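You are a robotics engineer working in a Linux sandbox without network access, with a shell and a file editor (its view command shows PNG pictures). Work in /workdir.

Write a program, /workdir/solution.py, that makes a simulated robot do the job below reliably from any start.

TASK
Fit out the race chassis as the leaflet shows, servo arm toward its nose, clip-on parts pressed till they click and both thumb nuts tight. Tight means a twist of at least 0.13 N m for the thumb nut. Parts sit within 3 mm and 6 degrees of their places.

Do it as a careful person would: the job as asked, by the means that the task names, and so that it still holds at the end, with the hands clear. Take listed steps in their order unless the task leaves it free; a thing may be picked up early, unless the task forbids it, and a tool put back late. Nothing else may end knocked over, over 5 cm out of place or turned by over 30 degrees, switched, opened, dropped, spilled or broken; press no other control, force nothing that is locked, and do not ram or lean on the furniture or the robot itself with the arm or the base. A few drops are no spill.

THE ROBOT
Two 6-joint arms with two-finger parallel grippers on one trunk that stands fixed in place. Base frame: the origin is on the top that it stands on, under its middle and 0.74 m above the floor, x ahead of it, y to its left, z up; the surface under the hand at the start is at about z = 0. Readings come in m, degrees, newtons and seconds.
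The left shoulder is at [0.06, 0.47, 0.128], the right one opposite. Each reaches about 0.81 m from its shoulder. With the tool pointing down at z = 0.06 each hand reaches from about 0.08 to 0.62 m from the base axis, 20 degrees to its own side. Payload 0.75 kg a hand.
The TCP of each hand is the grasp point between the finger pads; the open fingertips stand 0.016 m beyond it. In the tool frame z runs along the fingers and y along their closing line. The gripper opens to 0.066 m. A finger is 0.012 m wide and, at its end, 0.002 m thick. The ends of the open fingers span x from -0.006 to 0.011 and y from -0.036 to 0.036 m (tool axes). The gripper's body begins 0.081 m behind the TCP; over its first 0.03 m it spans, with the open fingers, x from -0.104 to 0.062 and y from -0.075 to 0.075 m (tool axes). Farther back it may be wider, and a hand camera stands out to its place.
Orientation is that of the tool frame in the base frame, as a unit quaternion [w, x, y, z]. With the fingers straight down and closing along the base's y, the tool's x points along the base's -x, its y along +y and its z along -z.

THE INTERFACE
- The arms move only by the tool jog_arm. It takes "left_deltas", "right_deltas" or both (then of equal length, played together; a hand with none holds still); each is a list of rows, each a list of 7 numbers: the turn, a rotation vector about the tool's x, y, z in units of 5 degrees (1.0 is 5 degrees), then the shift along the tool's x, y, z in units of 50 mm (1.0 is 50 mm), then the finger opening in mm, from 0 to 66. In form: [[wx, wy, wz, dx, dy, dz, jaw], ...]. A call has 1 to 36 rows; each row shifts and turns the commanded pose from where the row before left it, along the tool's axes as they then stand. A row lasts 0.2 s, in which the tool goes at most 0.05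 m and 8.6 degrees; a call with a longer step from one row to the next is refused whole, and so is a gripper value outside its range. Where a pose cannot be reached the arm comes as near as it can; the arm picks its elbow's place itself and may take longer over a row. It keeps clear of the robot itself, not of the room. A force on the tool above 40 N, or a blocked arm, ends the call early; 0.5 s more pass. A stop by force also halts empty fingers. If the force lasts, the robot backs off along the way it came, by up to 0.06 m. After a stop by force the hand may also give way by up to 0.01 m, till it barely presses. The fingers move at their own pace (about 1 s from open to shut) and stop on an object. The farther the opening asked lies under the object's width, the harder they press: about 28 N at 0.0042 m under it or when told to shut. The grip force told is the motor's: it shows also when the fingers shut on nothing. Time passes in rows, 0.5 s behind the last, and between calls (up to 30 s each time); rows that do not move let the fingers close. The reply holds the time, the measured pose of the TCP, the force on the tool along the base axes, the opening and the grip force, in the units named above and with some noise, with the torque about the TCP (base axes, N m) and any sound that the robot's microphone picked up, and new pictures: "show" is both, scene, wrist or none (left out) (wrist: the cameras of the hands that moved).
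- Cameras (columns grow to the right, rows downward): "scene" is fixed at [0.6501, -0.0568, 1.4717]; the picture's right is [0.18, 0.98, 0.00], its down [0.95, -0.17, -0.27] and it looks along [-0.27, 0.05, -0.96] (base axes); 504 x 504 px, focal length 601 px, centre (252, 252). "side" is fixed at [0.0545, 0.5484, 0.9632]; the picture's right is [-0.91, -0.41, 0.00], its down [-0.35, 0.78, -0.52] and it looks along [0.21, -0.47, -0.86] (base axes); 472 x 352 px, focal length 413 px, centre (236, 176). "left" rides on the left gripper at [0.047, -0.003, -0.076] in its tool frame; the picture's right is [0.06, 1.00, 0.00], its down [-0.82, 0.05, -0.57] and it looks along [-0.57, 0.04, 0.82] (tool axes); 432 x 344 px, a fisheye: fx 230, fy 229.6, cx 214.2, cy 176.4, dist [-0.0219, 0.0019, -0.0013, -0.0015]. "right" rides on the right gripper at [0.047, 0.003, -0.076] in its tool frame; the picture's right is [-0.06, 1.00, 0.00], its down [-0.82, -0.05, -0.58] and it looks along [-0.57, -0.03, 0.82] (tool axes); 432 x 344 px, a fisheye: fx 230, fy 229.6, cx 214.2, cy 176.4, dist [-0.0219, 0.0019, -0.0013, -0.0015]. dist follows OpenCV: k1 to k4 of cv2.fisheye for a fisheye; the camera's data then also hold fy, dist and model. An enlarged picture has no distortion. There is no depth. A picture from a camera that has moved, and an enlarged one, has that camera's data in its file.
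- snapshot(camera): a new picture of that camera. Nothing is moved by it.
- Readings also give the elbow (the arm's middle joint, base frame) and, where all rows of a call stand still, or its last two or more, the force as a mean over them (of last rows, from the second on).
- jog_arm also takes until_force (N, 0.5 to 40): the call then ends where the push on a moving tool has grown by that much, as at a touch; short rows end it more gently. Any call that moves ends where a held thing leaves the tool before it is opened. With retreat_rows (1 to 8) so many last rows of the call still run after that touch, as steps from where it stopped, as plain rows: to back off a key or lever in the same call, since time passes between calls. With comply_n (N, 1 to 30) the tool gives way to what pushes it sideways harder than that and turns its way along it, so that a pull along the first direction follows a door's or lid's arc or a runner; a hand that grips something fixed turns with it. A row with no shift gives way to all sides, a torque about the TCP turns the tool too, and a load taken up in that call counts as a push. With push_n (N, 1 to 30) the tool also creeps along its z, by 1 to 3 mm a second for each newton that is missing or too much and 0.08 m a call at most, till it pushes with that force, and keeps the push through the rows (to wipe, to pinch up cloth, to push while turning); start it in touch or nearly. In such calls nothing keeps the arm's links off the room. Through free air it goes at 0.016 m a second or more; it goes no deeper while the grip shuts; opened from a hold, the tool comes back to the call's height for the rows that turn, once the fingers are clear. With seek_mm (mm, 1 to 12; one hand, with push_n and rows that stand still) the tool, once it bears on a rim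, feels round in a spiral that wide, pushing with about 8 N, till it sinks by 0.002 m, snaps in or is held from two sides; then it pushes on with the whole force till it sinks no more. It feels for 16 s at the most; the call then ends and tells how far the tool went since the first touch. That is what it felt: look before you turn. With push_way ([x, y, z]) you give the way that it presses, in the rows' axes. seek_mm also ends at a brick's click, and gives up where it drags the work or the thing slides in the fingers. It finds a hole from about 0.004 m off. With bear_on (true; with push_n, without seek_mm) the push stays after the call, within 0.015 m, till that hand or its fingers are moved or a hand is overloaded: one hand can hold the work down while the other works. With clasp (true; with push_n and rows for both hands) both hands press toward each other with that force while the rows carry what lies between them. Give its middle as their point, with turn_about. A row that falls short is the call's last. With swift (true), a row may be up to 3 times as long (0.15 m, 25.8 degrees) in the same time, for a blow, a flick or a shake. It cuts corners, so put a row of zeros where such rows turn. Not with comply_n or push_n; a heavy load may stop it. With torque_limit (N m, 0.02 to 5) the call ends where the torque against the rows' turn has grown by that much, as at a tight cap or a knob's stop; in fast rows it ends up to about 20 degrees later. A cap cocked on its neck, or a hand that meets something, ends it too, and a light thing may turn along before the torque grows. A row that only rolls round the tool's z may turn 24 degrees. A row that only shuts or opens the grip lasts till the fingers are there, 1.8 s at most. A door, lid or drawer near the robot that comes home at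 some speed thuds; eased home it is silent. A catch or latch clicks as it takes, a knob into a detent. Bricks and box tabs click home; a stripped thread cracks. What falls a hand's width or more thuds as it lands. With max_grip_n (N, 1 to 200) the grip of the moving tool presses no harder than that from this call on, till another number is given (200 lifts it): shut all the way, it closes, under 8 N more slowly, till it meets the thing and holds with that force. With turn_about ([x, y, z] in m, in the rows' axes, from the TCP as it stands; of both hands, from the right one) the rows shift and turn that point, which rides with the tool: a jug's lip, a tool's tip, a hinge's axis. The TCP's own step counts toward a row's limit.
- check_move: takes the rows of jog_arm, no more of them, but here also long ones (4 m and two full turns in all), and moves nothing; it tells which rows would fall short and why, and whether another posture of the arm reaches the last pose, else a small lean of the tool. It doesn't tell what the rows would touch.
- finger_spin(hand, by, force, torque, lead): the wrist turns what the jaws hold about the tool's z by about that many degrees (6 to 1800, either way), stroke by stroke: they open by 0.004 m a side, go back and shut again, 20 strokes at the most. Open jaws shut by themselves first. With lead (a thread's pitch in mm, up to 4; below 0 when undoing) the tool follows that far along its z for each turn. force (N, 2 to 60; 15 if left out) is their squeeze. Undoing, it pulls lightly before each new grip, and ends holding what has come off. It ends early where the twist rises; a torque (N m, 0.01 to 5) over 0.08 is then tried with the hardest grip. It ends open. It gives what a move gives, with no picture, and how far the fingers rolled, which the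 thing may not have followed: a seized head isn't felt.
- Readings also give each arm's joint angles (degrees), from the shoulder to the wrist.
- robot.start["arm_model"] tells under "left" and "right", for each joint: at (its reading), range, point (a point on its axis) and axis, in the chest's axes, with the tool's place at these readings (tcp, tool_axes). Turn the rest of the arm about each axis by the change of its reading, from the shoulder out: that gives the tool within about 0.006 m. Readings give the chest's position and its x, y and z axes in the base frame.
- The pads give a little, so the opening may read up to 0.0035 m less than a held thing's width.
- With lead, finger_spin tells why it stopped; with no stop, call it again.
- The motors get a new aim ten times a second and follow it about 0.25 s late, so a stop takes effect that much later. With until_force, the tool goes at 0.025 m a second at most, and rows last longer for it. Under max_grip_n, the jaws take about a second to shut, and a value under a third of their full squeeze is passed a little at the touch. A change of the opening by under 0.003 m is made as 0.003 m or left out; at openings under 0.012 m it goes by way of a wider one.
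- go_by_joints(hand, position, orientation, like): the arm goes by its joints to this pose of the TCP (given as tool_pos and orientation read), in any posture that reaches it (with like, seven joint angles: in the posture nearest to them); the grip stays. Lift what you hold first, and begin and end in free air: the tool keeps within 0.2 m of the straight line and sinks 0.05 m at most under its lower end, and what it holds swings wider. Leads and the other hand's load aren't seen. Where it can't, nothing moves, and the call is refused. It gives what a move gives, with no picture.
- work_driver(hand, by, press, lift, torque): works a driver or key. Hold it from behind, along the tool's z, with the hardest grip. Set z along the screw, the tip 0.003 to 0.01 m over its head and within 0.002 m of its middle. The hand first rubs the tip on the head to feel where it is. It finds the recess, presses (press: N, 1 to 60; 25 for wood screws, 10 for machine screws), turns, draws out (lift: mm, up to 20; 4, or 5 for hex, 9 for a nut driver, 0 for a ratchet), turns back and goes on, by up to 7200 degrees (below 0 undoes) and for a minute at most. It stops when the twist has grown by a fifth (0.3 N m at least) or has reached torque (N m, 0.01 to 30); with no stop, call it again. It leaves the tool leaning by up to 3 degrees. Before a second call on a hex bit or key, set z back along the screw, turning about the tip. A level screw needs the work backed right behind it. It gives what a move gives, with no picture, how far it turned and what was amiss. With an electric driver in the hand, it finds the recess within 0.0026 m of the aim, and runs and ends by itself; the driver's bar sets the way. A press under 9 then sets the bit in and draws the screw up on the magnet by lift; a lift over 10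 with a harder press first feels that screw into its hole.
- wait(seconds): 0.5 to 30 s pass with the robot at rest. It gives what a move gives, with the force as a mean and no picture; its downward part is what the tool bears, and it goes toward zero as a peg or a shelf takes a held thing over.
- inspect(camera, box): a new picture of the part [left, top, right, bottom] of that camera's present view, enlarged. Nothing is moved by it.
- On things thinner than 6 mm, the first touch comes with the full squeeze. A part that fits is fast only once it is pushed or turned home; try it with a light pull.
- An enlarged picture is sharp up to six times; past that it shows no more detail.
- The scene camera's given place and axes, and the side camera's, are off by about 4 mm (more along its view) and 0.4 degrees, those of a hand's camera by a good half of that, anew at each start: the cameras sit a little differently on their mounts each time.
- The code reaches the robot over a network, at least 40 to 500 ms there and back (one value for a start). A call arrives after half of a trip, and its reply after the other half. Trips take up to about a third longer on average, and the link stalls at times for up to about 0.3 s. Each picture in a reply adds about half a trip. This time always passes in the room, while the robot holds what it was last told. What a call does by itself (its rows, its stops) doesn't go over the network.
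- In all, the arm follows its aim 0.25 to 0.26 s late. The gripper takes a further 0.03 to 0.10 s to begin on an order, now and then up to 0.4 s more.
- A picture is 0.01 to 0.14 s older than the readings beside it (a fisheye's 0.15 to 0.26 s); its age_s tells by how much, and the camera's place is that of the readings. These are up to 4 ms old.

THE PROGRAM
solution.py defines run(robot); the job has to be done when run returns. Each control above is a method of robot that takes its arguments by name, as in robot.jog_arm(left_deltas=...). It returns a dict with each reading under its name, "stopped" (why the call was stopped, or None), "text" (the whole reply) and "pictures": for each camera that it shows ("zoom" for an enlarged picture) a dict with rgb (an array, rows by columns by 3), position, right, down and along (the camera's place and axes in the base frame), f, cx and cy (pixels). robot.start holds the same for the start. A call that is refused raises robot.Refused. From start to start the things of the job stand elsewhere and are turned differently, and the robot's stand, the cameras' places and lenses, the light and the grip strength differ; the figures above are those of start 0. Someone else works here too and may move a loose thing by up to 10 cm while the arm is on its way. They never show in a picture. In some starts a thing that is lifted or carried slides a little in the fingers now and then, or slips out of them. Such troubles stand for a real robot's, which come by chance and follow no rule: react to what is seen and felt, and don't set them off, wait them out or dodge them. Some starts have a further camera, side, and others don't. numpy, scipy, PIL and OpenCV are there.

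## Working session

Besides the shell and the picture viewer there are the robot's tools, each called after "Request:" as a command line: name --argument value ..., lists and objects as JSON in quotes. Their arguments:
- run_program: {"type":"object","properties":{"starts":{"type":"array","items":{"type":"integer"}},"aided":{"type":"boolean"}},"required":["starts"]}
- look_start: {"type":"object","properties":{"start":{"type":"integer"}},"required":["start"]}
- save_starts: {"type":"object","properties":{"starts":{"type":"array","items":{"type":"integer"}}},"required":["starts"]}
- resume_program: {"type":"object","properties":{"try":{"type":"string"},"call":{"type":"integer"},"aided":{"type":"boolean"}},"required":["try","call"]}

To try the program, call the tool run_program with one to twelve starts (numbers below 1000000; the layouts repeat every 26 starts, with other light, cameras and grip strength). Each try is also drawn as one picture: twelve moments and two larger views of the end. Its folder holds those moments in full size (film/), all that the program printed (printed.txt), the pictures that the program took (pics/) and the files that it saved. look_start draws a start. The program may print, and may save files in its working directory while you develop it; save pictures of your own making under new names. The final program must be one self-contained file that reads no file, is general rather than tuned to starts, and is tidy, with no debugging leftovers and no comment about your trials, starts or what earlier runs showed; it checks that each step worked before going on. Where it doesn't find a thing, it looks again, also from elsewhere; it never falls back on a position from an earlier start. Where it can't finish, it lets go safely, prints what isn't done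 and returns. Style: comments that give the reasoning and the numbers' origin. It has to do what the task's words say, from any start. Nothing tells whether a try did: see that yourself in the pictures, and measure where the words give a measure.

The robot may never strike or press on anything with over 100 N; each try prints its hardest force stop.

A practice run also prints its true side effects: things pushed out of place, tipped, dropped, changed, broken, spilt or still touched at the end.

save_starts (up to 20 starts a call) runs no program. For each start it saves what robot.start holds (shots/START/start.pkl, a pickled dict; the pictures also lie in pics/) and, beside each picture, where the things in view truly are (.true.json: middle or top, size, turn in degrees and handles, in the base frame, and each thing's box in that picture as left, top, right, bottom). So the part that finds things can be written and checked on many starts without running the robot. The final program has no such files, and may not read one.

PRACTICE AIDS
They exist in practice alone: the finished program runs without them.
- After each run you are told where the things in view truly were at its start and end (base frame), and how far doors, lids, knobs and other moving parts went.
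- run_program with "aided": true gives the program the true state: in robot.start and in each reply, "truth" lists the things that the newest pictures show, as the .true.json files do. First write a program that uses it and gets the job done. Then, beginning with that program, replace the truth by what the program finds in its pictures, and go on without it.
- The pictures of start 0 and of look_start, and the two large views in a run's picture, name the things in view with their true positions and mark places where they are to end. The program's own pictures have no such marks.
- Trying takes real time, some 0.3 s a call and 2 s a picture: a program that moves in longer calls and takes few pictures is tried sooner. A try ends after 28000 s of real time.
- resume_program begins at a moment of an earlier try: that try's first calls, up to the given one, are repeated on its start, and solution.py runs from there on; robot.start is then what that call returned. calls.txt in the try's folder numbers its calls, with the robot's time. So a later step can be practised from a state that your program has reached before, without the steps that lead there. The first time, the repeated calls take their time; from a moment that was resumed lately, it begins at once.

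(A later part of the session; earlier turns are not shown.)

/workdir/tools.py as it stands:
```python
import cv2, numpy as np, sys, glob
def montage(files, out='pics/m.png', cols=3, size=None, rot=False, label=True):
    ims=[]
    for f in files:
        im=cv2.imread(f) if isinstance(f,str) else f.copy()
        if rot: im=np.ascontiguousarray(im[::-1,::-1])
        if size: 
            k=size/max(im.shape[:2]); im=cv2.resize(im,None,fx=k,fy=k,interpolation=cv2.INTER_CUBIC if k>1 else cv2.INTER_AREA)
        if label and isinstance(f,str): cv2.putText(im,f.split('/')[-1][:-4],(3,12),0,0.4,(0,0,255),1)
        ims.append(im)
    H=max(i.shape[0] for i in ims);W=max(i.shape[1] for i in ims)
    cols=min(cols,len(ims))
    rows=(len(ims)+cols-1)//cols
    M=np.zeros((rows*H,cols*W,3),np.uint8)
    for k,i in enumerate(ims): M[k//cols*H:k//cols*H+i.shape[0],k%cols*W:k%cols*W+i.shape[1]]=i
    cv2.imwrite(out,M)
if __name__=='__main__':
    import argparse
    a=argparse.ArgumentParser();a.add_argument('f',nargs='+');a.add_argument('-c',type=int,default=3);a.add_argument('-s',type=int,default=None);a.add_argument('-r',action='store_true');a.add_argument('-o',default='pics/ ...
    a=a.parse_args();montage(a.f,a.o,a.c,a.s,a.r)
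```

```bash
cd /workdir && cat src/h_parts.py src/i_planning.py
```

```text
# ----------------------------------------------------------------------------
# The parts, their seats, and the ways to hold them
# ----------------------------------------------------------------------------

# The point between the pads, 3 mm behind the fingertips, about which a grasp leans.
PAD = np.array([0, 0, 13.0])
CUBE_TURNS = sorted((pose(R.round()) for R in Rotation.create_group('O').as_matrix()),
                    key=lambda T: (-T[2, 2], -T[0, 0]))


def grips(headings, width, heights, at=(0, 0), dislike=0.0, frail=False):
    """Places for the pads, best first. At heading 0 the fingers close along the part's y.

    frail: the fingertips have to go right down to the table, and catch a mere point.
    """
    return [(shift(*at, z) @ upright(heading + flip), width, dislike + 0.4 * rank, frail)
            for heading in headings for flip in (0, 180) for rank, z in enumerate(heights)]


def by_faces(height):
    """The pads on top and underside: this gets a part that lies on its side out of a tight spot."""
    return [(shift(z=height / 2) @ upright(heading) @ turn(X * roll), height, 2, False)
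            for heading in (0, 180) for roll in (90, -90)]


def tipped(degrees, ways, repeats):
    """Attitudes tipped in so many ways, less those that a part's symmetry makes alike."""
    return [turn(apply(turn(Z * 360 * k / ways), X) * degrees) for k in range(max(1, ways // repeats))]


class Part:
    """One part of the kit, and what is known of its whereabouts.

    patch: its colour, and the area (mm2) that it covers as seen from above.
    seat, turns: its place on the chassis, and how often it fits there in a full turn.
    entry: how far above its seat it is clear of what guides it.
    repeats: how often it looks the same in a full turn, if that differs from turns.
    clear: the share of its edges that must be found for it to count as seen.
    """

    def __init__(self, name, pieces, patch, seat, turns, entry, holds,
                 clips=False, repeats=None, clear=0.5):
        self.name, self.shape, self.entry, self.clips = name, Shape(pieces), entry, clips
        (self.colour, self.area), self.clear, self.repeats = patch, clear, repeats or turns
        self.seats = [shift(*seat) @ turn(Z * 360 * k / turns) for k in range(turns)]
        self.T, self.seat, self.last_seen, self.seen_by = None, None, None, set()
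        # The clips click at 4 to 18 N. A nut's thread takes it 5 mm above its seat.
        # The wing would turn between the pads under more than a touch.
        self.forces = (2, 6, 10, 14, 18) if clips else {'nut': (2,), 'wing': (2, 4)}.get(name, (2, 7))
        self.rest = 5 if name == 'nut' else 0

        # Flat, leaning on a board's edge, and on its side; each with its step for the search.
        self.sides = tipped(90, 4, self.repeats)
        self.attitudes = [([pose()], 2.5), (tipped(20, 8, self.repeats), 4), (self.sides, 4)]
        if name == 'nut':
            self.attitudes.insert(2, (tipped(42, 1, 1), 3))
        if name == 'motor':
            self.attitudes = self.attitudes[:1]
        # The turns that leave its bounding box nearly as it is, less those that change nothing.
        size, middle = np.ptp(self.shape.corners, axis=0), shift(*self.shape.middle)
        alike = [turn(X * 90 * k) for k in range(4)] if name == 'motor' else [
            turn(Z * 90 * k) for k in range(4) if k * self.repeats % 4 == 0]
        twins = []
        for T in CUBE_TURNS:
            if (length(np.abs(apply(T, size)) - size) < 5
                    and not any(np.allclose(T, twin @ same) for twin in twins for same in alike)):
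                twins.append(T)
        self.twins = [middle @ T @ inv(middle) for T in twins]
        # What is round may spin between the pads.
        self.spins = {'servo arm': steps(16, 8), 'nut': steps(9, 4.5)}.get(name, [0])

        leans = [(*hold, lean) for hold in holds for lean in range(-150, 151, 5)]
        self.grasps = np.array([T @ turn(Y * lean) @ shift(*-PAD) for T, *_, lean in leans])
        self.widths, self.dislikes, self.frail, self.leans = np.array([hold[1:] for hold in leans]).T
        self._fits = {}

    def fits_fingers(self, k):
        """Whether the hand meets the part with its fingertips alone in this grasp."""
        if k not in self._fits:
            points = apply(self.grasps[k], hand_points(self.widths[k] + 2))
            self._fits[k] = self.shape.distance(points).min() > 0.3
        return self._fits[k]


def kit():
    """The parts in the leaflet's order."""
    # On its side the servo arm rests on its lever, which slopes by 12 degrees to a point 3 mm up.
    along_lever = [hold for s in (1, -1) for hold in grips([12 * s], 31.5, [9], (-1.8 * s, 7.6), 2, True)]
    nuts = [Part('nut', nut_pieces(), ('green', 300), (x, 0, 28.2), 6, 12,
                 grips(range(0, 180, 15), 18.6, [7, 9]) + by_faces(13), repeats=16, clear=0.36)
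            for x in (-60, 60)]
    return [
        Part('speed controller', controller_pieces(), ('grey', 2300), (29, 68, 0), 2, 6,
             grips([0], 40, [12, 16]) + grips([90], 37, [12, 16])),
        Part('receiver', receiver_pieces(), ('green', 820), (-29, 68, 0), 1, 6,
             grips([0], 34, [11.5]) + grips([90], 24, [11.5])),
        Part('servo', servo_pieces(), ('grey', 1750), (0, 112, 0), 1, 12,
             grips([0], 20, [21, 27, 32]) + grips([90], 40, [17], dislike=3)),
        Part('fan', fan_pieces(), ('grey', 1350), (29, 68, 18.6), 4, 3,
             grips([0, 90], 30, [8, 9.5]) + grips([0, 90], 30, [6], dislike=2), clips=True),
        Part('cover', cover_pieces(), ('blue', 2100), (-29, 68, 0.5), 2, 17,
             grips([0], 47.7, [11, 15]) + grips([90], 37.7, [11, 15]), clips=True),
        Part('servo arm', servo_arm_pieces(), ('red', 380), (10, 112, 39.2), 1, 5,
             grips([90, 75, 105], 16, [6.5, 9]) + along_lever + by_faces(13.1), clips=True, clear=0.47),
        Part('motor', motor_pieces(), ('grey', 3000), (0, -61.85, 0), 1, 12, grips([0], 36, [17.5, 20])),
        Part('heat sink', heat_sink_pieces(), ('purple', 1500), (0, -61.85, 11), 2, 22,
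             grips([0], 44, [19, 25]) + grips([90], 28, [25], dislike=3), clips=True),
        Part('battery', battery_pieces(), ('red', 4800), (0, 0, 0), 1, 8, grips([0], 47, [16, 19, 21.5])),
        Part('brace', brace_pieces(), ('grey', 4000), (0, 0, 24.8), 2, 15.5,
             grips([0], 13.5, [9.5, 11.5]) + grips([90], 43.2, [9.5], dislike=3)),
        *nuts,
        Part('wing', wing_pieces(), ('yellow', 8500), (0, -175.8, 58.6), 1, 12,
             grips([0], 2.6, [18], (0, -39.3))),
        Part('clamp', clamp_pieces(), ('blue', 880), (0, -175.8, 61.5), 2, 10,
             grips([90], 52, [7, 10]) + grips([0], 16, [8], dislike=3) + by_faces(14), clips=True),
    ]


@functools.cache
def hand_points(jaw):
    """Points on the fingers and on the gripper's body (the task's figures), in the tool frame."""
    points = []
    for finger in finger_pieces(jaw):
        low, high = finger.corners[:4], finger.corners[4:]
        for t in np.linspace(0, 1, 9 if low[0, 2] > 0 else 3):
            corners = low + t * (high - low)
            points += [corners, (corners + np.roll(corners, 1, 0)) / 2]
    points.append([(x, y * (jaw / 2 + 0.6), 16) for x in (-6, 6) for y in (-1, 1)])
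    points.append([(x, y, z) for x in (-104, -60, -20, 20, 62) for y in (-75, -38, 0, 38, 75)
                   for z in (-81, -111)])
    points.append([(x, y, -64) for x in (35, 62) for y in (-15, 15)])
    return np.concatenate(points)


def clearance(points, things):
    """The least distance of points from things: pairs of shape and pose."""
    least = 99.0
    for shape, T in things:
        local = apply(inv(T), points)
        local = local[np.linalg.norm(local - shape.middle, axis=1) < shape.radius + 10]
        if len(local):
            least = min(least, shape.distance(local).min())
    return least
# ----------------------------------------------------------------------------
# Planning: which hand takes a part, how, and whether it has to be set down on the way.
# Costs have no unit; 1 is about a lean of 20 degrees at the seat.
# ----------------------------------------------------------------------------

BACK_OFF = 38.0     # from so far before a grasp, the camera sees the whole part past the fingers
EXTRA_LEG = 4.0     # the cost of setting a part down and taking it anew
COLLISION = 100.0
HEADINGS = [turn(Z * yaw) for yaw in range(0, 360, 30)]


def resting(part, attitude, spot):
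    """The pose in which a part, turned thus, lies on the table with its middle over a spot."""
    low = apply(attitude, part.shape.corners)[:, 2].min()
    return shift(*(spot - apply(attitude, part.shape.middle)[:2]), -low) @ attitude


def tilt_of(T):
    return angle(T[:3, 2], Z)


class Station:
    """A pose of a part, with the things round it, at which a hand takes or leaves it.

    seat: the pose in the chassis' frame, if it is the part's seat.
    onward: the cost of getting from here to the seat.
    rests: the pose that the part comes to when it is let go here.
    """

    def __init__(self, part, T, things, seat=None):
        self.part, self.T, self.things, self.seat = part, T, things, seat
        self.tools, self.known, self.onward, self.rests = T @ part.grasps, {}, 0.0, T

    def lean_costs(self, arm, tools):
        """Beyond 56 degrees of lean, the gripper's body comes down to the table."""
        tilts = np.degrees(np.arccos(np.clip(-tools[..., 2, 2], -1, 1)))
        wrists = tools[..., :3, 3] - WRIST * tools[..., :3, 2] - arm.shoulder
        near = (np.linalg.norm(wrists, axis=-1) < length(UPPER_ARM) + FOREARM) & (tilts < 56)
        costs = (tilts / (30 if self.seat is None else 20)) ** 2 + (np.maximum(tilts - 40, 0) / 10) ** 2
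        return np.where(near, costs, np.inf)

    def judge(self, arm, tool, width):
        """The cost of a tool pose for its tight spots, and the opening to come or go with."""
        if self.seat is None:
            plays, away = (14, 7), tool @ shift(z=-20)
        else:
            plays, away = (6, 4), shift(z=self.part.entry + 6) @ tool
        q, q_away = arm.solve(tool), arm.solve(away)
        if q is None or q_away is None:
            return np.inf, None
        options = []
        for rank, play in enumerate(plays):
            jaw = min(OPEN, width + play)
            room = clearance(apply(tool, hand_points(jaw)), self.things)
            options.append((rank + 0.3 * max(0.0, 4 - room) ** 2 + COLLISION * (room < 0.6), jaw))
            if room > 3:
                break
        cost, jaw = min(options)
        if self.seat is None and cost < COLLISION:
            hover = apply(tool @ shift(z=-BACK_OFF), hand_points(OPEN))
            cost += COLLISION * (clearance(hover, self.things) < 2)
        # A nearly stretched elbow places the tool badly, and a wrist near its end leaves no play.
        elbow, twist = min(q[2], q_away[2]), abs(q[5])
        return cost + (max(0.0, 46 - elbow) / 8) ** 2 + (max(0.0, twist - 140) / 20) ** 2, jaw

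    def cost(self, arm, k):
        if (arm, k) not in self.known:
            self.known[arm, k] = self.judge(arm, self.tools[k], self.part.widths[k])
        return self.known[arm, k][0]


Move = collections.namedtuple('Move', 'cost arm grasp source target', defaults=[None] * 4)


def best_move(arms, source, targets, limit=COLLISION, dislikes=0.0):
    """The cheapest way to carry a part from one station to any of the others in one grasp."""
    part, best = source.part, Move(limit)
    if not targets:
        return best
    rough = np.array([[target.lean_costs(arm, target.tools) + target.onward for target in targets]
                      + source.lean_costs(arm, source.tools) for arm in arms]) + part.dislikes + dislikes
    # A frail grip is kept for short ways, and can't press a part home.
    rough += part.frail * np.array([[0.05 * length(gap(target.T, source.T)[3:]) if target.seat is None
                                     else COLLISION] for target in targets])
    for flat in np.argsort(rough, axis=None):
        a, t, k = np.unravel_index(flat, rough.shape)
        cost = rough[a, t, k]
        if cost >= best.cost:
            break
        if part.fits_fingers(k):
            for station in (source, targets[t]):
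                cost += station.cost(arms[a], k) if cost < best.cost else 0
            if cost < best.cost:
                best = Move(cost, arms[a], k, source, targets[t])
    return best


class Route:
    """The ways of a part to its seat: straight, or by way of a free spot on the table.

    A part on its side is stood up by taking it with a lean one way and leaving it with a
    lean the other way. If there is no room for that, it is first laid on a spot as it is.
    """

    def __init__(self, arms, part, things, chassis, spots):
        self.arms, self.part, self.things, self.spots = arms, part, things, spots
        self.seats = [Station(part, chassis @ seat, things, seat) for seat in part.seats]
        self.uprights = functools.cache(lambda spot: self.stages(pose(), spot, self.seats, 8))

    def station(self, attitude, spot, onward=0.0):
        station = Station(self.part, resting(self.part, pose(attitude[:3, :3]), np.array(spot)), self.things)
        station.onward = onward
        return station

    def stages(self, attitude, spot, further, limit):
        """The headings of a part on a spot from which one of the further stations is in reach."""
        stations = []
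        for heading in HEADINGS:
            station = self.station(heading @ attitude, spot)
            move = best_move(self.arms, station, further, limit)
            station.onward = EXTRA_LEG + move.cost
            stations += [station] if move.arm else []
        return stations

    def nearly_uprights(self, spot):
        """Let go within 20 degrees of upright, a part drops flat: none tips over short of 39."""
        stations = list(self.uprights(spot))
        for level, tilt in itertools.product(self.uprights(spot), tipped(20, 4, 1)):
            stations.append(self.station(level.T @ tilt, spot, level.onward + 1))
            stations[-1].rests = level.T
        return stations

    def first_move(self, source, dislikes):
        """The spots are weighed in their order, and only while the best way so far is a dear one."""
        best, tilt = best_move(self.arms, source, self.seats, COLLISION, dislikes), tilt_of(source.T)

        def better(stations):
            move = best_move(self.arms, source, stations, best.cost, dislikes)
            return move if move.arm else best

        for rank, spot in enumerate(self.spots):
            if best.cost > EXTRA_LEG + 1 + 2 * rank:
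                best = better(self.nearly_uprights(spot) if tilt > 60 else self.uprights(spot))
        for rank, spot in enumerate(self.spots):
            if best.cost > 4 * EXTRA_LEG + 2 * rank and tilt > 60:
                for attitude in self.part.sides if tilt > 105 else [source.T]:
                    best = better(self.stages(attitude, spot, self.nearly_uprights(spot), 25))
        return best

    def destination(self, load, planned=None):
        """Where to take a part as it now lies in the hand: as planned, if that will still do."""
        def cost(station):
            tool = station.T @ inv(load.T)
            lean = station.lean_costs(load.arm, tool)
            return station.onward + lean + (station.judge(load.arm, tool, load.width)[0] if lean < np.inf else 0)

        if planned is not None and cost(planned) < COLLISION:
            return planned
        stations = [self.station(heading @ attitude, spot, EXTRA_LEG + tilt_of(attitude) / 10)
                    for attitude in [pose()] + tipped(90, 4, 1) for heading in HEADINGS for spot in self.spots]
        return min(stations if planned is None else [planned] + self.seats + stations, key=cost)
```

```bash
cd /workdir && cat rl.py lg.sh sv.py; python rl.py 030_start31 1025 1036; python rl.py 030_start31 1062 1069
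```

```text
"""rl.py RUN from to [t]: raw log of calls"""
import pickle,sys,glob,numpy as np
np.set_printoptions(precision=2,suppress=True,linewidth=200)
L=pickle.load(open(glob.glob(f'runs/{sys.argv[1]}*')[0]+'/log.pkl','rb'))
for i in range(int(sys.argv[2]),min(len(L),int(sys.argv[3])+1)):
    n,_,k,r=L[i]
    if isinstance(r,str): print(i,n,'REFUSED',r);continue
    if n=='inspect': continue
    h=k.get('hand') or ('left' if 'left_deltas' in k else 'right');rows=k.get(h+'_deltas',[])
    print(i,n[:3],h[0],len(rows),'jaw',round(rows[-1][6],1) if rows else '','t',round(r['clock'],1),'p',np.array(r[h+'_tool_pos'])*1e3,'q',np.delete(r[h+'_joint angles'],2),'F',np.array(r[h+'_contact_force']),'tz',r[h+'_ft_torque'][2],'w',round(r[h+'_gripper_width']*1e3,1),r[h+'_grip_force'],r.get('heard') or '',(r['stopped'] or '')[:60])
    if len(sys.argv)>4: print(r['text'])
#!/bin/bash
# lg.sh RUN_start from to : log lines between two calls
awk -v a=$2 -v b=$3 '{if (match($0,/^\[[0-9]+\]/)) n=substr($0,2,RLENGTH-2)+0; if (n>=a && n<=b) print}' runs/$1/printed.txt | cut -c1-${4:-170}
import sys,glob,cv2
from tools import montage
run=sys.argv[1];run=sorted(glob.glob('runs/*'))[-1] if run=='-' else glob.glob(f'runs/{run}*')[0]
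ids=[a for a in sys.argv[2:] if not a.startswith(('c','s'))];cols=[int(a[1:]) for a in sys.argv[2:] if a[0]=='c'] or [4];size=[int(a[1:]) for a in sys.argv[2:] if a[0]=='s'] or [None]
F=[]
for a in ids:
    lo,hi=map(int,a.split('-')) if '-' in a else (int(a),int(a))
    F+=[f for f in sorted(glob.glob(run+'/v*.jpg')) if lo<=int(f.split('/v')[-1][:4])<=hi]
montage([cv2.imread(f) for f in F],cols=cols[0],size=size[0])
1025 jog r 3 jaw 16.6 t 2237.5 p [ 558.8 -270.1   37.4] q [ 20.8  46.1  54.8   2.8  83.3 150.9] F [-15.6  -6.5  -0.1] tz -0.08 w 16.2 0.1  
1026 jog r 2 jaw 16.6 t 2238.6 p [ 559.7 -270.    39. ] q [ 20.8  46.2  54.4   2.8  83.5 150.9] F [-10.9  -3.7  -2.4] tz -0.02 w 16.2 0.0  
1027 jog r 3 jaw 0.0 t 2240.2 p [ 559.8 -269.9   39.2] q [ 20.8  46.2  54.4   2.8  83.6 150.9] F [-2.6 -1.2 -0.2] tz -0.01 w 1.9 27.3  
1028 jog r 7 jaw 0.0 t 2242.3 p [ 560.  -270.    67.9] q [ 20.8  44.8  51.3   2.8  87.7 151.1] F [-2.3 -0.4 -5.3] tz -0.01 w 1.9 27.8  
1030 jog r 7 jaw 0.0 t 2245.8 p [ 560.3 -269.6  172.9] q [ 20.8  41.1  37.8   2.9 100.3 151.6] F [-5.8 -1.4 -5.3] tz 0.0 w 1.9 28.1  
1031 jog r 27 jaw 0.0 t 2251.9 p [ 372.2 -180.2  167.8] q [41.9 13.5 83.8  2.  82.6 49. ] F [9.5 8.3 2. ] tz -0.03 w 1.9 28.1  
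1032 jog r 5 jaw 0.0 t 2253.8 p [ 373.2 -181.4  139.4] q [41.6 14.3 88.3  2.3 77.1 48.9] F [ 0.7  0.3 -0.6] tz 0.01 w 0.0 20.5  stopped in row 5 (right hand): the held thing left the tool;
1033 jog r 2 jaw 0.0 t 2254.9 p [ 373.1 -181.4  139.3] q [41.6 14.3 88.3  2.3 77.1 48.9] F [ 1.6 -0.2 -0.2] tz -0.03 w 0.0 20.4  
1034 jog r 3 jaw 8.0 t 2256.4 p [ 373.2 -181.5  139.4] q [41.6 14.3 88.3  2.3 77.1 48.9] F [-2.7 -2.7 -0.8] tz -0.01 w 8.1 0.1  
1035 jog r 7 jaw 8.0 t 2258.5 p [ 374.1 -180.   166.7] q [41.7 13.9 83.5  2.2 82.6 49.8] F [ 1.  -0.8 -5.6] tz -0.02 w 8.1 0.1  
1036 go_ r 0 jaw  t 2259.5 p [ 374.2 -179.7  167. ] q [41.7 13.9 83.5  2.2 82.5 49.6] F [ 1.8  0.8 -1.5] tz -0.02 w 8.1 0.0  
1062 jog r 3 jaw 0.0 t 2328.6 p [ 382.  -193.9   33.6] q [29.4 35.7 81.5 24.5 87.2 35.1] F [3.3 2.2 1.3] tz -0.03 w 1.9 27.4  
1063 jog r 7 jaw 0.0 t 2330.7 p [ 382.6 -195.4   63.1] q [29.3 33.  80.  24.2 90.9 36.7] F [ 3.5  2.1 -5.4] tz -0.09 w 1.9 28.5  
1065 jog r 7 jaw 0.0 t 2334.9 p [ 381.7 -195.7  170.7] q [ 29.3  27.1  68.8  25.3 106.3  43.9] F [-2.4 -1.3 -1.4] tz -0.08 w 0.0 21.7  stopped in row 7 (right hand): the held thing left the tool;
1066 jog r 2 jaw 0.0 t 2336.0 p [ 381.8 -195.7  170.7] q [ 29.3  27.1  68.8  25.3 106.3  43.9] F [-2.8 -0.6 -1.2] tz -0.08 w 0.0 21.9  
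1067 jog r 3 jaw 8.0 t 2337.5 p [ 381.8 -195.8  170.7] q [ 29.3  27.1  68.8  25.3 106.3  43.9] F [0.3 0.1 0.1] tz 0.02 w 8.1 0.0  
1068 jog r 7 jaw 8.0 t 2339.6 p [ 381.7 -195.2  199.1] q [ 29.3  27.   63.5  26.3 111.4  46.9] F [ 0.1  0.6 -5.3] tz -0.18 w 8.1 0.0  
1069 go_ r 0 jaw  t 2340.6 p [ 381.8 -195.3  199.4] q [ 29.3  27.   63.5  26.2 111.4  46.6] F [ 0.6  0.3 -1.2] tz 0.0 w 8.1 0.2  
```

View /workdir/runs/030_start31/film.png

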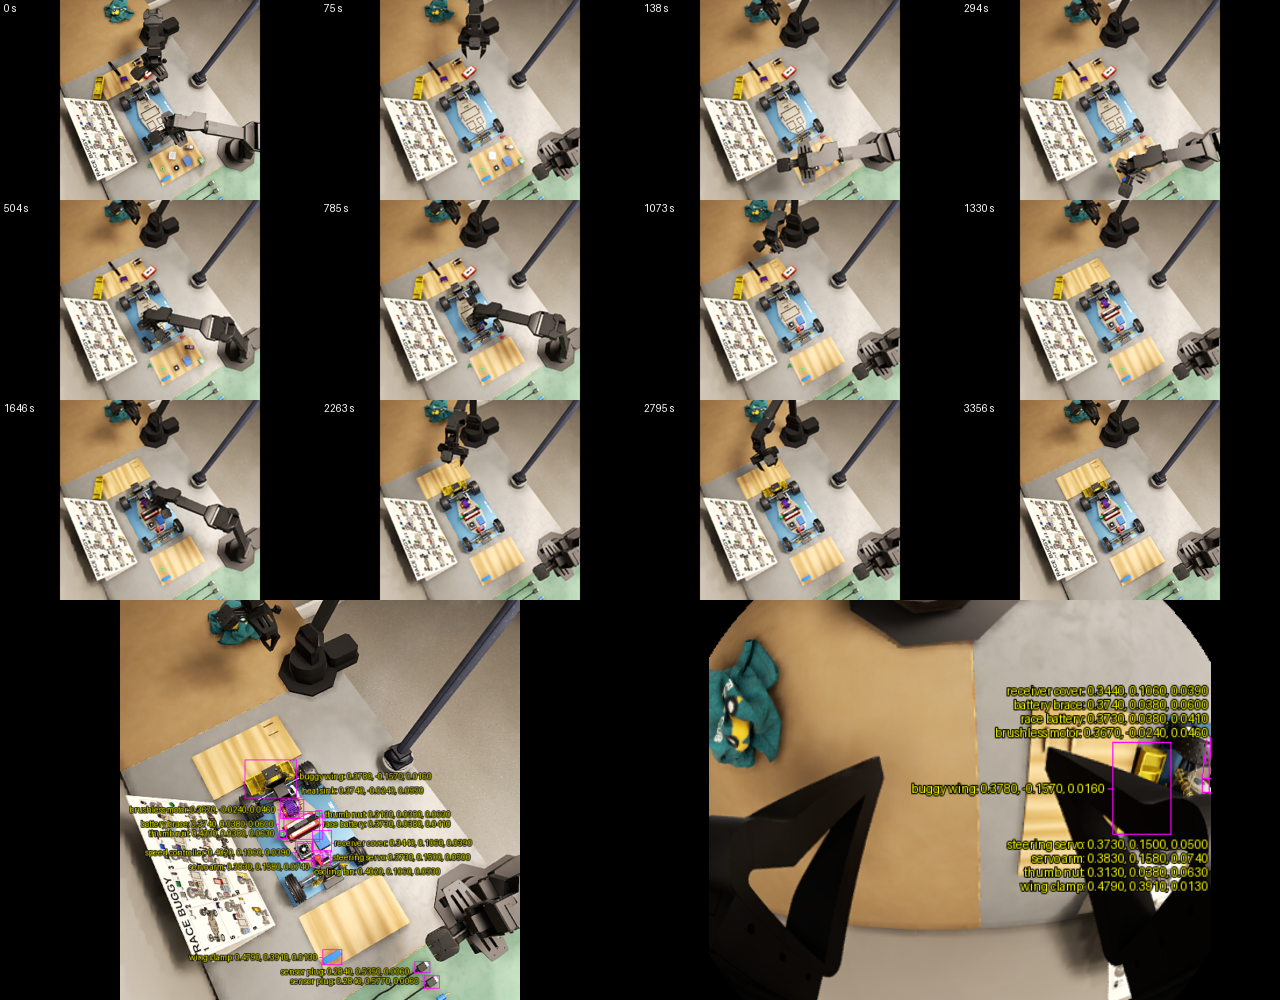

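```bash
cd /workdir && for s in 28 31 37; do echo == $s; grep -B7 -A8 "left the tool" runs/030_start$s/printed.txt | grep -v "^--" | cut -c1-190 | head -42; done
```

```text
== 28
[471]    way 0.8 False 89.23 38.51
[471] plan servo arm left stage 20 10.64 lean 60.0 pad [-1.8  7.6  9. ] w 31.5 ground -1.14 tilts 29.23 40.57
[475] hover 0.79 [-0.39  0.09 -0.16 -0.41 -0.52  0.19]
[480] at grasp [-0.11  0.13  0.42  0.53 -0.2   0.39]
[481] grounded 2.58 [-0.48 -0.06 -0.12  0.63 -0.54  0.45]
[483] width 30.6 31.5 6.1
[485] in hand 0.71 [ 0.17 -0.27 -0.02  0.04 -0.32 -0.35]  30.6
servo arm: stopped in row 18 (left hand): the held thing left the tool; the commanded pose is now the measured one; trying again
[493] spot red [159.64 329.83  15.  ] 320 True 0.17
[498] identify ['servo arm'] servo arm 0.76 [163.33 332.67   6.19] 90.16
[498]    way 0.76 False 90.16 -11.89
[498] plan servo arm left stage 90 16.9 lean 105.0 pad [0.   0.   6.55] w 13.1 ground -0.19 tilts 3.06 3.06
[502] hover 0.82 [ 0.19 -0.28  0.08 -0.26  0.42 -0.7 ]
[506] at grasp [-0.18 -0.14  0.29  0.15 -0.27  0.26]
[508] width 12.3 13.1 30.2
[510] in hand 0.78 [ 0.3   0.5  -0.22 -0.06 -0.43  0.08]  12.3
== 31
[392] plan servo arm left stage 20 10.81 lean -60.0 pad [1.8 7.6 9. ] w 31.5 ground -0.75 tilts 29.75 40.57
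[396] hover 0.74 [-0.23  0.28  0.22  0.02  0.16 -0.32]
[400] at grasp [-0.13 -0.01  0.18 -0.02 -0.4  -0.41]
[401] grounded 2.67 [-0.01 -0.   -0.12 -0.39 -0.29 -3.1 ]
[403] width 30.8 31.5 6.7
[405] in hand 0.78 [ 0.19 -0.01  0.24  0.27 -0.25 -0.08]  30.8
[409] in hand 0.82 [-0.21  0.44 -0.2  -0.07 -0.11  0.29]  30.2
servo arm: stopped in row 4 (left hand): the held thing left the tool; the commanded pose is now the measured one; trying again
[420] spot red [173.23 203.89  15.  ] 382 True 0.01
[427] identify ['servo arm'] servo arm 0.82 [172.78 198.63   6.05] 0.54
[427]    way 0.82 False 0.54 154.1
[427] plan servo arm left seat 0.17 lean 0.0 pad [0.  0.  6.5] w 16.0 ground -0.6 tilts 0.54 0.05
[431] hover 0.8 [0.06 0.17 0.09 0.17 0.35 0.12]
[436] at grasp [ 0.13  0.02 -0.23 -0.02  0.15 -0.53]
[438] width 14.6 16.0 28.0
[440] in hand 0.71 [ 0.12  0.63 -0.06  0.22 -0.15 -0.34]  14.6
[997] nut 0.57 [ 0.   -0.02 -1.28  0.22  0.19  1.15]
[1005] stroke 14.25 [-0.42 -1.61 -0.59] 17.3 -0.15
[1011] plan wing right seat 0.08 lean 0.0 pad [  0.  -39.3  18. ] w 2.6 ground -0.31 tilts 6.11 0.25
[1016] hover 0.66 [-0.61 -1.75 -0.13  0.61 -0.95  0.1 ]
[1025] at grasp [ 0.04  0.02  0.22  0.45  0.02 -0.7 ]
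[1027] width 1.9 2.6 27.3
[1029] in hand 0.75 [ 1.03 -0.35 -0.22 -0.34  0.33 -0.14]  1.9
wing: stopped in row 5 (right hand): the held thing left the tool; the commanded pose is now the measured one; trying again
[1038] chassis 0.62 441 [-0.24 -0.04  0.2   1.02  0.82  0.5 ]
[1042] identify ['wing'] wing 0.29 [ 364.49 -154.16  116.66] 25.97
[1044] spot yellow [ 390.18 -167.37   15.  ] 7957 False 0.72
[1051] identify ['wing'] wing 0.72 [ 379.25 -165.13   19.08] 7.57
[1051]    way 0.72 False 7.58 -7.18
[1051] plan wing right seat 6.1 lean 35.0 pad [  0.  -39.3  18. ] w 2.6 ground 1.02 tilts 33.38 34.97
[1055] hover 0.77 [-0.59 -0.07 -0.05 -0.52  0.42  0.61]
[1060] at grasp [ 0.16 -0.15  0.03  0.67  0.16  0.39]
[1062] width 1.9 2.6 27.4
[1064] in hand 0.66 [ 1.62 -0.28  0.41 -0.29  0.07 -0.21]  1.9
wing: stopped in row 7 (right hand): the held thing left the tool; the commanded pose is now the measured one; trying again
[1071] chassis 0.62 447 [-0.13 -0.02 -0.03 -0.17 -0.03  0.21]
[1075] identify ['wing'] wing 0.31 [ 368.68 -148.65   98.83] 7.77
[1077] spot yellow [ 360.65 -162.54   15.  ] 4129 False 0.92
[1084] identify ['wing'] wing 0.71 [ 378.98 -157.84   15.9 ] 7.73
[1084]    way 0.71 False 7.76 -2.98
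wing: there is no way to take it; trying again
[1089] chassis 0.63 453 [-0.04  0.02  0.   -0.29 -0.05 -0.07]
== 37
[2290] in hand 0.76 [-0.22 -3.53 -0.23 -0.93 -0.41  6.23] SLID 1.8
[2291] chassis 0.46 560 [-0.    0.1  -0.11 -0.83 -0.33 -0.1 ]
[2292] over seat [-0.   -0.   -0.43  0.67  0.1  17.5 ]
[2293] in hand 0.76 [-0.44 -0.06 -0.01 -0.01  0.09  0.14]  1.8
[2294] chassis 0.46 583 [ 0.14  0.08 -0.18  0.48  0.26  0.7 ]
[2303] over seat [ 0.23 -0.14  0.34  0.83  0.59 14.  ]
[2304] pressed 2 [-0.25 -0.    0.43  1.04 -3.37  0.61] [-1.  -1.6 10.4] []
wing: stopped in row 4 (right hand): the held thing left the tool; the commanded pose is now the measured one; trying again
[2312] chassis 0.61 407 [-0.77 -0.09  0.17  1.2   1.6   3.4 ]
[2316] identify ['wing'] wing 0.29 [ 357.94 -146.16  100.52] 19.6
[2318] spot yellow [ 357.06 -168.02   15.  ] 4404 False 0.9
[2325] identify ['wing'] wing 0.72 [ 375.22 -154.92   22.99] 10.7
[2325]    way 0.72 False 10.69 25.07
wing: there is no way to take it; trying again
[2330] chassis 0.62 455 [-0.31  0.05 -0.06 -0.24 -0.67  0.61]
[2334] identify ['wing'] wing 0.3 [ 358.62 -140.4    88.73] 18.44
```

```bash
cd /workdir && cat src/j_bench.py
```

```text
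# ----------------------------------------------------------------------------
# The bench: finding out where everything is. Only the hand cameras are used; the fixed ones
# are too far off to show the small parts, and a beam hides the chassis from one of them.
# ----------------------------------------------------------------------------

class Trouble(Exception):
    """A step didn't work, and has to be tried anew."""


class GivenUp(Exception):
    """The job can't be finished."""


def obstacle(*solids):
    return Shape([prism(outline, low, high, 'any', axis, edges='') for outline, low, high, axis in solids])


TABLE = obstacle((rect(2000, 2000), -50, 0, 2))
POLE = obstacle((disc(110), 0, 45, 2), (rect(60, 60), 0, 900, 2))
ARM_FOOT = obstacle((disc(220), 0, 45, 2), (disc(160), 45, 220, 2))
# From the chassis: the leaflet on its stand behind the jig (a wedge that keeps the hand's
# body off it), the wiring chart at the far left, and the back wall.
FURNITURE = obstacle(([(205, 45), (275, 280), (370, 45)], -235, 270, 1),
                     (rect(230, 320, at=(225, 750)), 0, 270, 2), (rect(100, 2000, at=(460, 0)), 0, 900, 2))
BOARDS = [Shape([box(x, y, 0, 6, 'brass', edges='high')], 4) for x, y in [(270, 160), (320, 176)]]

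# Middles of the pictures that cover the boards, and then the bench round them, from the chassis.
NEAR_TILES = [(x, y * side) for side in (1, -1) for x, y in [(-55, 260), (125, 260), (125, 420), (-55, 420)]]
FAR_TILES = [(x, y * side) for side in (-1, 1) for x, y in
             [(170, 520), (20, 520), (-120, 520), (240, 350), (-190, 270), (-200, 90), (200, 90)]]


@functools.cache
def fingers(jaw):
    return Shape(finger_pieces(jaw))


def fingers_of(arm):
    return fingers(round(arm.width)), arm.tool


def unlikeliness(spot, part):
    """How badly a patch's size suits a part. A patch that is cut off may be any amount too small."""
    if spot.colour != part.colour:
        return np.inf
    excess = math.log(spot.area / part.area)
    misfit = abs(excess) if spot.whole else 0.7 + max(excess, -0.3 * excess)
    # Labels and shadows also pass for grey, so the coloured parts are settled first.
    return misfit + 0.3 * (spot.colour == 'grey')


class Bench:
    def __init__(self, robot):
        self.sounds = []
        self.arms = [Arm(robot, 'left', self.sounds), Arm(robot, 'right', self.sounds)]
        self.frame, self.chassis = Shape(chassis_pieces(), 3), None
        self.parts, self.boards, self.active = kit(), [], self.arms[1]

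    def note(self, *words):  # DEBUG
        pass  # DEBUG
    show = keep = note  # DEBUG

    # What is known

    def place_of(self, part):
        return part.T if part.seat is None else self.chassis @ part.seat

    def objects(self, but=None):
        """The chassis and the parts, each as a shape with its pose."""
        return [(self.frame, self.chassis)] + [(p.shape, self.place_of(p)) for p in self.parts
                                               if p is not but and self.place_of(p) is not None]

    def near(self, point, but=None):
        return [(shape, T) for shape, T in self.objects(but)
                if length(apply(T, shape.middle) - point) < 130 + shape.radius]

    def obstacles(self, but=None, ground=0.0):
        """All that a hand must keep off; ground lifts the table and the boards."""
        return ([(shape, shift(z=ground) @ T) for shape, T in [(TABLE, pose())] + self.boards]
                + [(POLE, pose()), (FURNITURE, shift(*self.chassis[:2, 3]))]
                + [(ARM_FOOT, shift(*arm.shoulder[:2])) for arm in self.arms] + self.objects(but))

    def missing(self):
        return [part for part in self.parts if self.place_of(part) is None]

    # Getting a view

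    def use(self, arm):
        """Only one arm at a time is out over the bench."""
        if self.active is not arm:
            self.park(self.active)
        self.active = arm
        return arm

    @staticmethod
    def park(arm):
        arm.travel(shift(210, -450 * arm.side, 250) @ upright(0), jaw=OPEN)

    def arm_for(self, point):
        return min(self.arms, key=lambda arm: length(point - arm.shoulder))

    def face(self, arm, point, distance, slant, heading):
        """Brings the camera to bear on a point from this heading (0: from the shoulder), or near it."""
        things, bearing = self.obstacles(), math.degrees(math.atan2(*(point - arm.shoulder)[1::-1]))
        for off, more in sorted(grid(steps(160, 20), steps(30, 10)), key=lambda c: abs(c[0]) + 2.5 * abs(c[1])):
            T = arm.viewpoint(point, distance, bearing + heading + off, slant + more)
            hand = apply(T, hand_points(OPEN))
            # Parts that aren't found yet stand 50 mm high at the most.
            if arm.solve(T) is not None and hand[:, 2].min() > 58 and clearance(hand, things) > 9:
                # A short way beyond the chassis' ends needs no detour upward.
                stay_low = (length(gap(T, arm.tool)[3:]) < 200
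                            and min(abs(U[1, 3] - self.chassis[1, 3]) for U in (T, arm.tool)) > 250)
                self.use(arm).travel(T, OPEN, min(TRAVEL_HEIGHT, T[2, 3]) if stay_low else TRAVEL_HEIGHT)
                return True
        return False

    def pictures_of(self, arm, point, size, distance, slant, headings):
        return [arm.zoom(point, size) for heading in headings if self.face(arm, point, distance, slant, heading)]

    # The chassis and the boards

    def find_chassis(self, arm):
        """Looks over the middle of the bench, and from elsewhere if the chassis isn't there."""
        for y, yaw, slant in [(0, 55, 40), (0, 30, 30), (-120, 55, 40), (120, 55, 40)]:
            point = np.array([340, y, CHASSIS_HEIGHT])
            T = arm.viewpoint(point, 400, yaw * arm.side, slant)
            if arm.solve(T) is None:
                continue
            arm.travel(T, OPEN)
            picture = arm.zoom(point, 600)
            yaws = range(0, 360, 5) if self.chassis is None else turn_of(self.chassis)[2] + steps(10, 5)
            found = search(self.frame, [shift(*point) @ turn(Z * a) for a in yaws],
                           grid(steps(100, 4), steps(160, 4), [0]), [picture.overhead(point, 760, 1.25)],
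                           2.5, stride=3)
            seen = max((fit(self.frame, T, [picture], 12, (3, 3, 3, 10, 10, 10)) for _, T in found),
                       key=lambda f: f.support)
            self.note('overview', arm.name, seen.support, seen.T[:3, 3])  # DEBUG
            if seen.support > 0.5:
                return picture, seen
        raise Trouble("the chassis can't be found")

    def calibrate(self):
        """Looks at the chassis from all round with both hands, and fits the arms to what they see."""
        sightings = []

        def add(arm, picture, seen):
            sightings.append((arm, arm.reading, inv(picture.frame) @ seen.T, seen.information))
            self.chassis = calibrate(self.arms, seen.T if self.chassis is None else self.chassis,
                                     self.frame.middle, sightings)

        for arm in self.arms:
            add(arm, *self.find_chassis(self.use(arm)))
            own = -arm.side
            for k, (yaw, slant, distance, y) in enumerate(CALIBRATION_VIEWS):
                points = [self.chassis[:3, 3] + (-inward / 3, (y + inward) * own, 10) for inward in range(0, 161, 20)]
                for point in points:
                    T = arm.viewpoint(point, distance, yaw * own, slant)
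                    if arm.solve(T) is not None:
                        arm.travel(T)
                        picture = arm.zoom(point, 260)
                        guess = slide(self.frame, self.chassis, picture, point, 75 if k < 3 else 30)
                        seen = fit(self.frame, guess, [picture], 14, (3, 3, 3, 10, 10, 10))
                        self.note('cal', arm.name, seen.support)  # DEBUG
                        if seen.support > 0.5:
                            add(arm, picture, seen)
                        break

    def find_board(self, arm):
        """The board on this arm's side of the chassis, if there is one."""
        point = np.r_[self.chassis[:2, 3] + (10, -315 * arm.side), 6]
        for heading in (0, 50, -50):
            for picture in self.pictures_of(arm, point, 460, 400, 20, [heading]):
                plan, fits = picture.overhead(point, 640, 1.25), []
                for board in BOARDS:
                    poses = [shift(*point[:2]) @ turn(Z * a) for a in steps(30, 2.5)]
                    for _, T in search(board, poses, grid(steps(90, 3), steps(90, 3), [0]), [plan], 2.5, keep=2):
                        fits.append((fit(board, T, [picture], 10, (0.5, 0.5, 5, 9, 9, 1), [fingers_of(arm)]), board))
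                seen, board = max(fits, key=lambda f: weight_of(f[0]))
                self.note('board', seen.support, BOARDS.index(board), gap(seen.T, shift(*point[:2])))  # DEBUG
                self.show([picture], board, seen.T)  # DEBUG
                if seen.support > 0.45:
                    return [(board, shift(*seen.T[:2, 3]) @ turn(Z * turn_of(seen.T)[2]))]
        return []

    def look_at_chassis(self, arm, part, also_hiding=()):
        """Renews the chassis' pose, as this camera sees it from where it is now."""
        seat = apply(self.chassis, part.seats[0][:3, 3])
        point = seat + unit((arm.eye[:3, 3] - seat) * (1, 1, 0)) * 15
        picture = arm.zoom(point, 190)
        others = [fingers_of(arm), *also_hiding] + self.near(seat)[1:]
        seen = fit(self.frame, self.chassis, [picture], 9, (0.25, 0.25, 0.5, 1.5, 1.5, 1), others)
        if seen.support < 0.55:
            # The chassis has some play on its jig, and the jig lies loose.
            poses = [self.chassis @ turn(Z * a) for a in steps(5, 1)]
            for _, T in search(self.frame, poses, grid(steps(14, 1), steps(14, 1), [0]), [picture], 0.9, others):
                again = fit(self.frame, T, [picture], 9, (0.25, 0.25, 1.5, 3, 3, 1), others)
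                seen = again if again.support > seen.support + 0.05 else seen
        self.note('chassis', seen.support, round(seen.count), gap(seen.T, self.chassis, part.seats[0][:3, 3]))  # DEBUG
        self.show([picture], self.frame, seen.T, others)  # DEBUG
        self.keep('chassis', part.name, self.chassis, picture)  # DEBUG
        self.chassis = seen.T
        return picture

    # The parts

    def spots_at(self, place):
        """The patches in one picture of 270 mm round a place on the bench."""
        point = np.r_[place[:2], 15]
        arm, spots = self.arm_for(point), []
        for picture in self.pictures_of(arm, point, 270, 320, 20, [0]):
            spots += spots_in(picture, silhouette(picture, [(self.frame, self.chassis), fingers_of(arm)], 4), 15)
            self.show([picture], None, None)  # DEBUG
            self.keep('tile', picture, arm.tool, self.chassis)  # DEBUG
        return spots

    def in_range(self, point):
        """Whether a point lies on the bench's bare top; other things, and a green mat, lie beyond."""
        x, y = point[:2] - self.chassis[:2, 3]
        return point[0] > -20 and x < 330 and -600 < y < 540

    def explains(self, spot):
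        """Whether a patch belongs to a part that is found already."""
        eye = spot.picture.frame[:3, 3]
        behind = spot.picture.on_level(spot.picture.project(spot.place), -5)
        return any(shape.hides(apply(inv(T), eye), apply(inv(T), [behind]), grow=2)[0]
                   for shape, T in self.objects()[1:])

    def identify(self, arm, point, parts, reach, levels=(0, 3, 6)):
        """Takes a close look at a point, and notes which of these parts lies there, and how."""
        radius = max(part.shape.radius for part in parts)

        def look(headings):
            return self.pictures_of(arm, point, 2 * (radius + reach) + 20, 150 + radius, 32, headings)

        pictures = look((-45, 45))
        if not pictures:
            return None
        others, fits = self.near(point, parts[0]), []
        # Most parts lie flat, so that is tried for all of them before anything else.
        for stages, part in itertools.product((slice(1), slice(1, None)), parts):
            fits += [(seen, part) for seen in recognise(part, pictures, point, reach, others, levels, stages)]
            seen, part = max(fits, key=lambda f: weight_of(f[0]))
            if seen.support > part.clear + 0.15:
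                break
        self.note('identify', [p.name for p in parts], part.name, seen.support, apply(seen.T, part.shape.middle), tilt_of(seen.T))  # DEBUG
        self.keep('identify', [p.name for p in parts], point, reach, pictures, part.name, seen.T)  # DEBUG
        if seen.support < part.clear:
            self.show(pictures, part.shape, seen.T)  # DEBUG
            return None
        seen, in_doubt = which_way(part, seen.T, pictures, others)
        if in_doubt:
            pictures += look((135, -135))
            seen, _ = which_way(part, seen.T, pictures, others)
        self.note('   way', seen.support, in_doubt, tilt_of(seen.T), turn_of(seen.T)[2])  # DEBUG
        self.show(pictures, part.shape, seen.T)  # DEBUG
        part.T, part.seen_by = seen.T, {arm}
        return part

    def search_at(self, places, patience):
        """Looks over these places, and then closely at the patches that may be missing parts."""
        spots = [spot for place in places for spot in self.spots_at(place)]
        centres, tried = [place[:2] for place in places], []
        while spots and self.missing():
            def rank(spot):
                return (min(unlikeliness(spot, part) for part in self.missing())
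                        + 0.25 * (self.arm_for(spot.place) is not self.active))

            spot = min(spots, key=rank)
            if rank(spot) > patience:
                return
            spots.remove(spot)
            if not self.in_range(spot.place) or self.explains(spot) or any(
                    length(spot.place - place) < 15 for place in tried):
                continue
            if not spot.whole and min(length(spot.place[:2] - centre) for centre in centres) > 60:
                centres.append(spot.place[:2])
                spots += self.spots_at(spot.place) if len(centres) < len(places) + 6 else []
                continue
            kinds = {part.name: part for part in self.missing()[::-1]}.values()
            parts = sorted((part for part in kinds if unlikeliness(spot, part) < rank(spot) + 0.7),
                           key=lambda part: unlikeliness(spot, part))
            # The less of a part a patch covers, the farther it may lie from its middle.
            reach = 9 + parts[0].shape.radius * (0.25 + max(0.0, 0.8 - spot.area / parts[0].area))
            self.note('spot', spot.colour, spot.place, round(spot.area), spot.whole, rank(spot))  # DEBUG
            if not self.identify(self.arm_for(spot.place), spot.place, parts, reach):
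                tried.append(spot.place)

    def take_stock(self):
        middle = self.chassis[:2, 3]
        self.boards = [board for arm in self.arms[::-1] for board in self.find_board(arm)]
        self.search_at([middle + tile for tile in NEAR_TILES], 1.6)

    def look_on_seat(self, arm, part):
        seat = self.chassis @ part.seats[0]
        point = apply(seat, part.shape.middle)
        if self.face(arm, point, 150 + part.shape.radius, 32, 0):
            self.look_at_chassis(arm, part)
        return self.identify(arm, point, [part], 12, seat[2, 3] + np.arange(-3, part.entry + 4, 3))

    def look_for(self, part):
        """Searches where a part was last seen, then round there, then all over the bench."""
        middle, rounds = self.chassis[:2, 3], []
        if part.last_seen is not None:
            last = part.last_seen[:2]
            if length(last - apply(self.chassis, part.seats[0][:3, 3])[:2]) < 50:
                self.look_on_seat(self.active, part)
            rounds = [[last], list(last + grid((-90, 90), (-90, 90))), list(middle + NEAR_TILES)]
        for places in rounds + [[middle + tile] for tile in FAR_TILES] + [list(middle + NEAR_TILES)]:
            if part.T is None:
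                self.search_at(places, 1.6)
        if part.T is None:
            raise GivenUp(f"the {part.name} can't be found")
```

```bash
cd /workdir && ./lg.sh 030_start37 970 1100 | head -90; python sv.py 030_start37 923 924 930 931 943 944 c3 s500
```

```text
[970] pressed 4 [ 0.17 -0.29  0.24  0.36  0.38  5.19] [ 2.5  3.6 14.9] []
[972] in hand 0.72 [ 1.08 -0.33 -0.01 -0.06 -0.09 -0.5 ]  1.8
[973] chassis 0.46 488 [-0.15 -0.01 -0.03 -0.06 -0.47 -0.24]
[973] seated 1.07 6.35 1.47
[975] in hand 0.73 [-1.22 -0.1  -0.05 -0.    0.09  0.53]  1.8
[976] chassis 0.47 567 [ 0.19  0.02  0.16  0.13 -0.38 -0.64]
[980] over seat [ 0.15  0.08  0.07  1.4  -0.04 17.29]
[981] in hand 0.72 [-0.02 -0.03  0.01  0.01 -0.    0.  ]  1.8
[982] chassis 0.45 538 [ 0.02 -0.01  0.02 -0.05  1.14  0.37]
[991] over seat [ 0.14 -0.07 -0.19  1.84 -0.19 14.33]
[992] pressed 2 [ 0.   -0.19  0.6   0.84 -0.82  2.26] [ 0.1 -2.1 17.2] []
[993] pressed 4 [-0.19 -0.44  0.63  0.93 -0.86  2.21] [ 1.9  0.7 19.2] []
[995] in hand 0.73 [ 1.95 -0.29  0.49  0.03 -0.23 -1.58]  2.1
[996] chassis 0.46 484 [-0.14  0.   -0.15 -0.22 -0.57 -0.12]
[996] seated 1.1 6.31 2.31
[998] in hand 0.73 [-1.71 -0.36 -0.38 -0.02  0.19  0.87]  1.8
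[999] chassis 0.46 569 [ 0.19  0.03 -0.41  0.49 -0.13 -0.1 ]
[1000] over seat [-0.03 -0.09  0.13 -1.74 -0.01 16.13]
[1001] in hand 0.74 [-0.06  0.01  0.1   0.03 -0.03  0.03]  1.8
[1002] chassis 0.46 524 [ 0.07  0.02  0.23 -0.23  0.51  0.4 ]
[1011] over seat [ 0.12 -0.16 -0.02 -1.54  0.32 13.27]
[1012] pressed 2 [ 0.24 -0.28  0.14 -1.21 -0.14  4.85] [ 2.6  2.7 18.3] []
[1013] pressed 4 [ 0.23 -0.27  0.13 -1.21 -0.25  4.74] [ 1.8  1.7 18.6] []
[1015] in hand 0.73 [ 1.71  0.04  0.47  0.05 -0.2  -0.93]  2.1
[1016] chassis 0.47 470 [-0.22  0.    0.1  -0.63 -0.8  -0.55]
[1016] seated 0.96 6.41 2.23
[1018] in hand 0.74 [-1.75 -0.37 -0.39  0.    0.2   0.94]  1.8
wing: it doesn't go onto its seat; trying again
[1022] in hand 0.79 [-0.26  0.12 -0.21 -0.15 -0.01  0.06]  1.8
[1024] set down [-0.19 -0.   -0.1   0.15 -0.39  0.01]
[1033] spot yellow [161.61 -99.81  15.  ] 6359 False 0.79
[1040] identify ['wing'] wing 0.79 [154.54 -95.48  14.36] 0.73
[1040]    way 0.79 False 0.73 -0.99
[1040] plan wing right seat 0.0 lean 0.0 pad [  0.  -39.3  18. ] w 2.6 ground 0.35 tilts 0.73 1.1
[1044] hover 0.8 [-0.44 -0.34  0.13 -0.53  0.33  0.02]
[1049] at grasp [-0.19  0.25 -0.1  -0.07 -0.95 -0.16]
[1051] width 1.8 2.6 29.9
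[1053] in hand 0.72 [-1.14 -0.69  0.03  0.03  0.2   0.53]  1.8
[1057] in hand 0.71 [-0.02  0.02 -0.05  0.01  0.02  0.13]  1.8
[1058] chassis 0.45 591 [ 0.15 -0.04  0.07  0.46  0.98  0.93]
[1062] over seat [ 0.03  0.03 -0.06  0.26 -0.57 17.3 ]
[1063] in hand 0.72 [ 0.06  0.03 -0.02  0.    0.03  0.01]  1.8
[1064] chassis 0.46 571 [ 0.15 -0.02  0.13  0.26 -0.06  0.08]
[1070] over seat [ 0.15  0.08 -0.12 -0.37  0.07 13.79]
[1071] pressed 2 [ 0.13 -0.37  0.45  0.18 -0.28  5.24] [ 1.4  2.5 16.4] []
[1072] pressed 4 [ 0.19 -0.37  0.52  0.23 -0.34  5.18] [ 2.   2.9 15.3] []
[1074] in hand 0.72 [ 1.05 -0.72  0.29 -0.02 -0.18 -0.49]  1.8
[1075] chassis 0.45 508 [ 0.14  0.07 -0.12 -0.49 -1.28 -0.3 ]
[1075] seated 1.43 6.63 1.56
[1077] in hand 0.7 [-1.   -0.05 -0.18 -0.07  0.12  0.45]  1.8
[1078] chassis 0.48 568 [-0.24 -0.02  0.17 -0.28 -0.43 -0.71]
[1082] over seat [ 0.03  0.01  0.1   0.83 -0.43 17.09]
[1083] in hand 0.7 [-0.04 -0.02 -0.06 -0.03  0.01  0.01]  1.8
[1084] chassis 0.46 567 [ 0.06  0.   -0.07  0.52  1.09  0.77]
[1093] over seat [-0.02 -0.1  -0.06  0.35  0.46 13.53]
[1094] pressed 2 [ 0.23 -0.13  0.44  0.79  0.56  5.42] [ 1.   3.3 16.8] []
[1095] pressed 4 [ 0.22 -0.51  0.64  0.87  0.34  5.06] [ 5.  7. 18.] []
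[1097] in hand 0.72 [ 1.18 -0.76  0.24 -0.07 -0.19 -0.62]  1.8
[1098] chassis 0.44 511 [ 0.16  0.08  0.02  0.13 -0.3  -0.18]
[1098] seated 1.26 6.5 1.31
[1100] in hand 0.72 [-1.17 -0.13 -0.17 -0.09  0.18  0.41]  1.8
```

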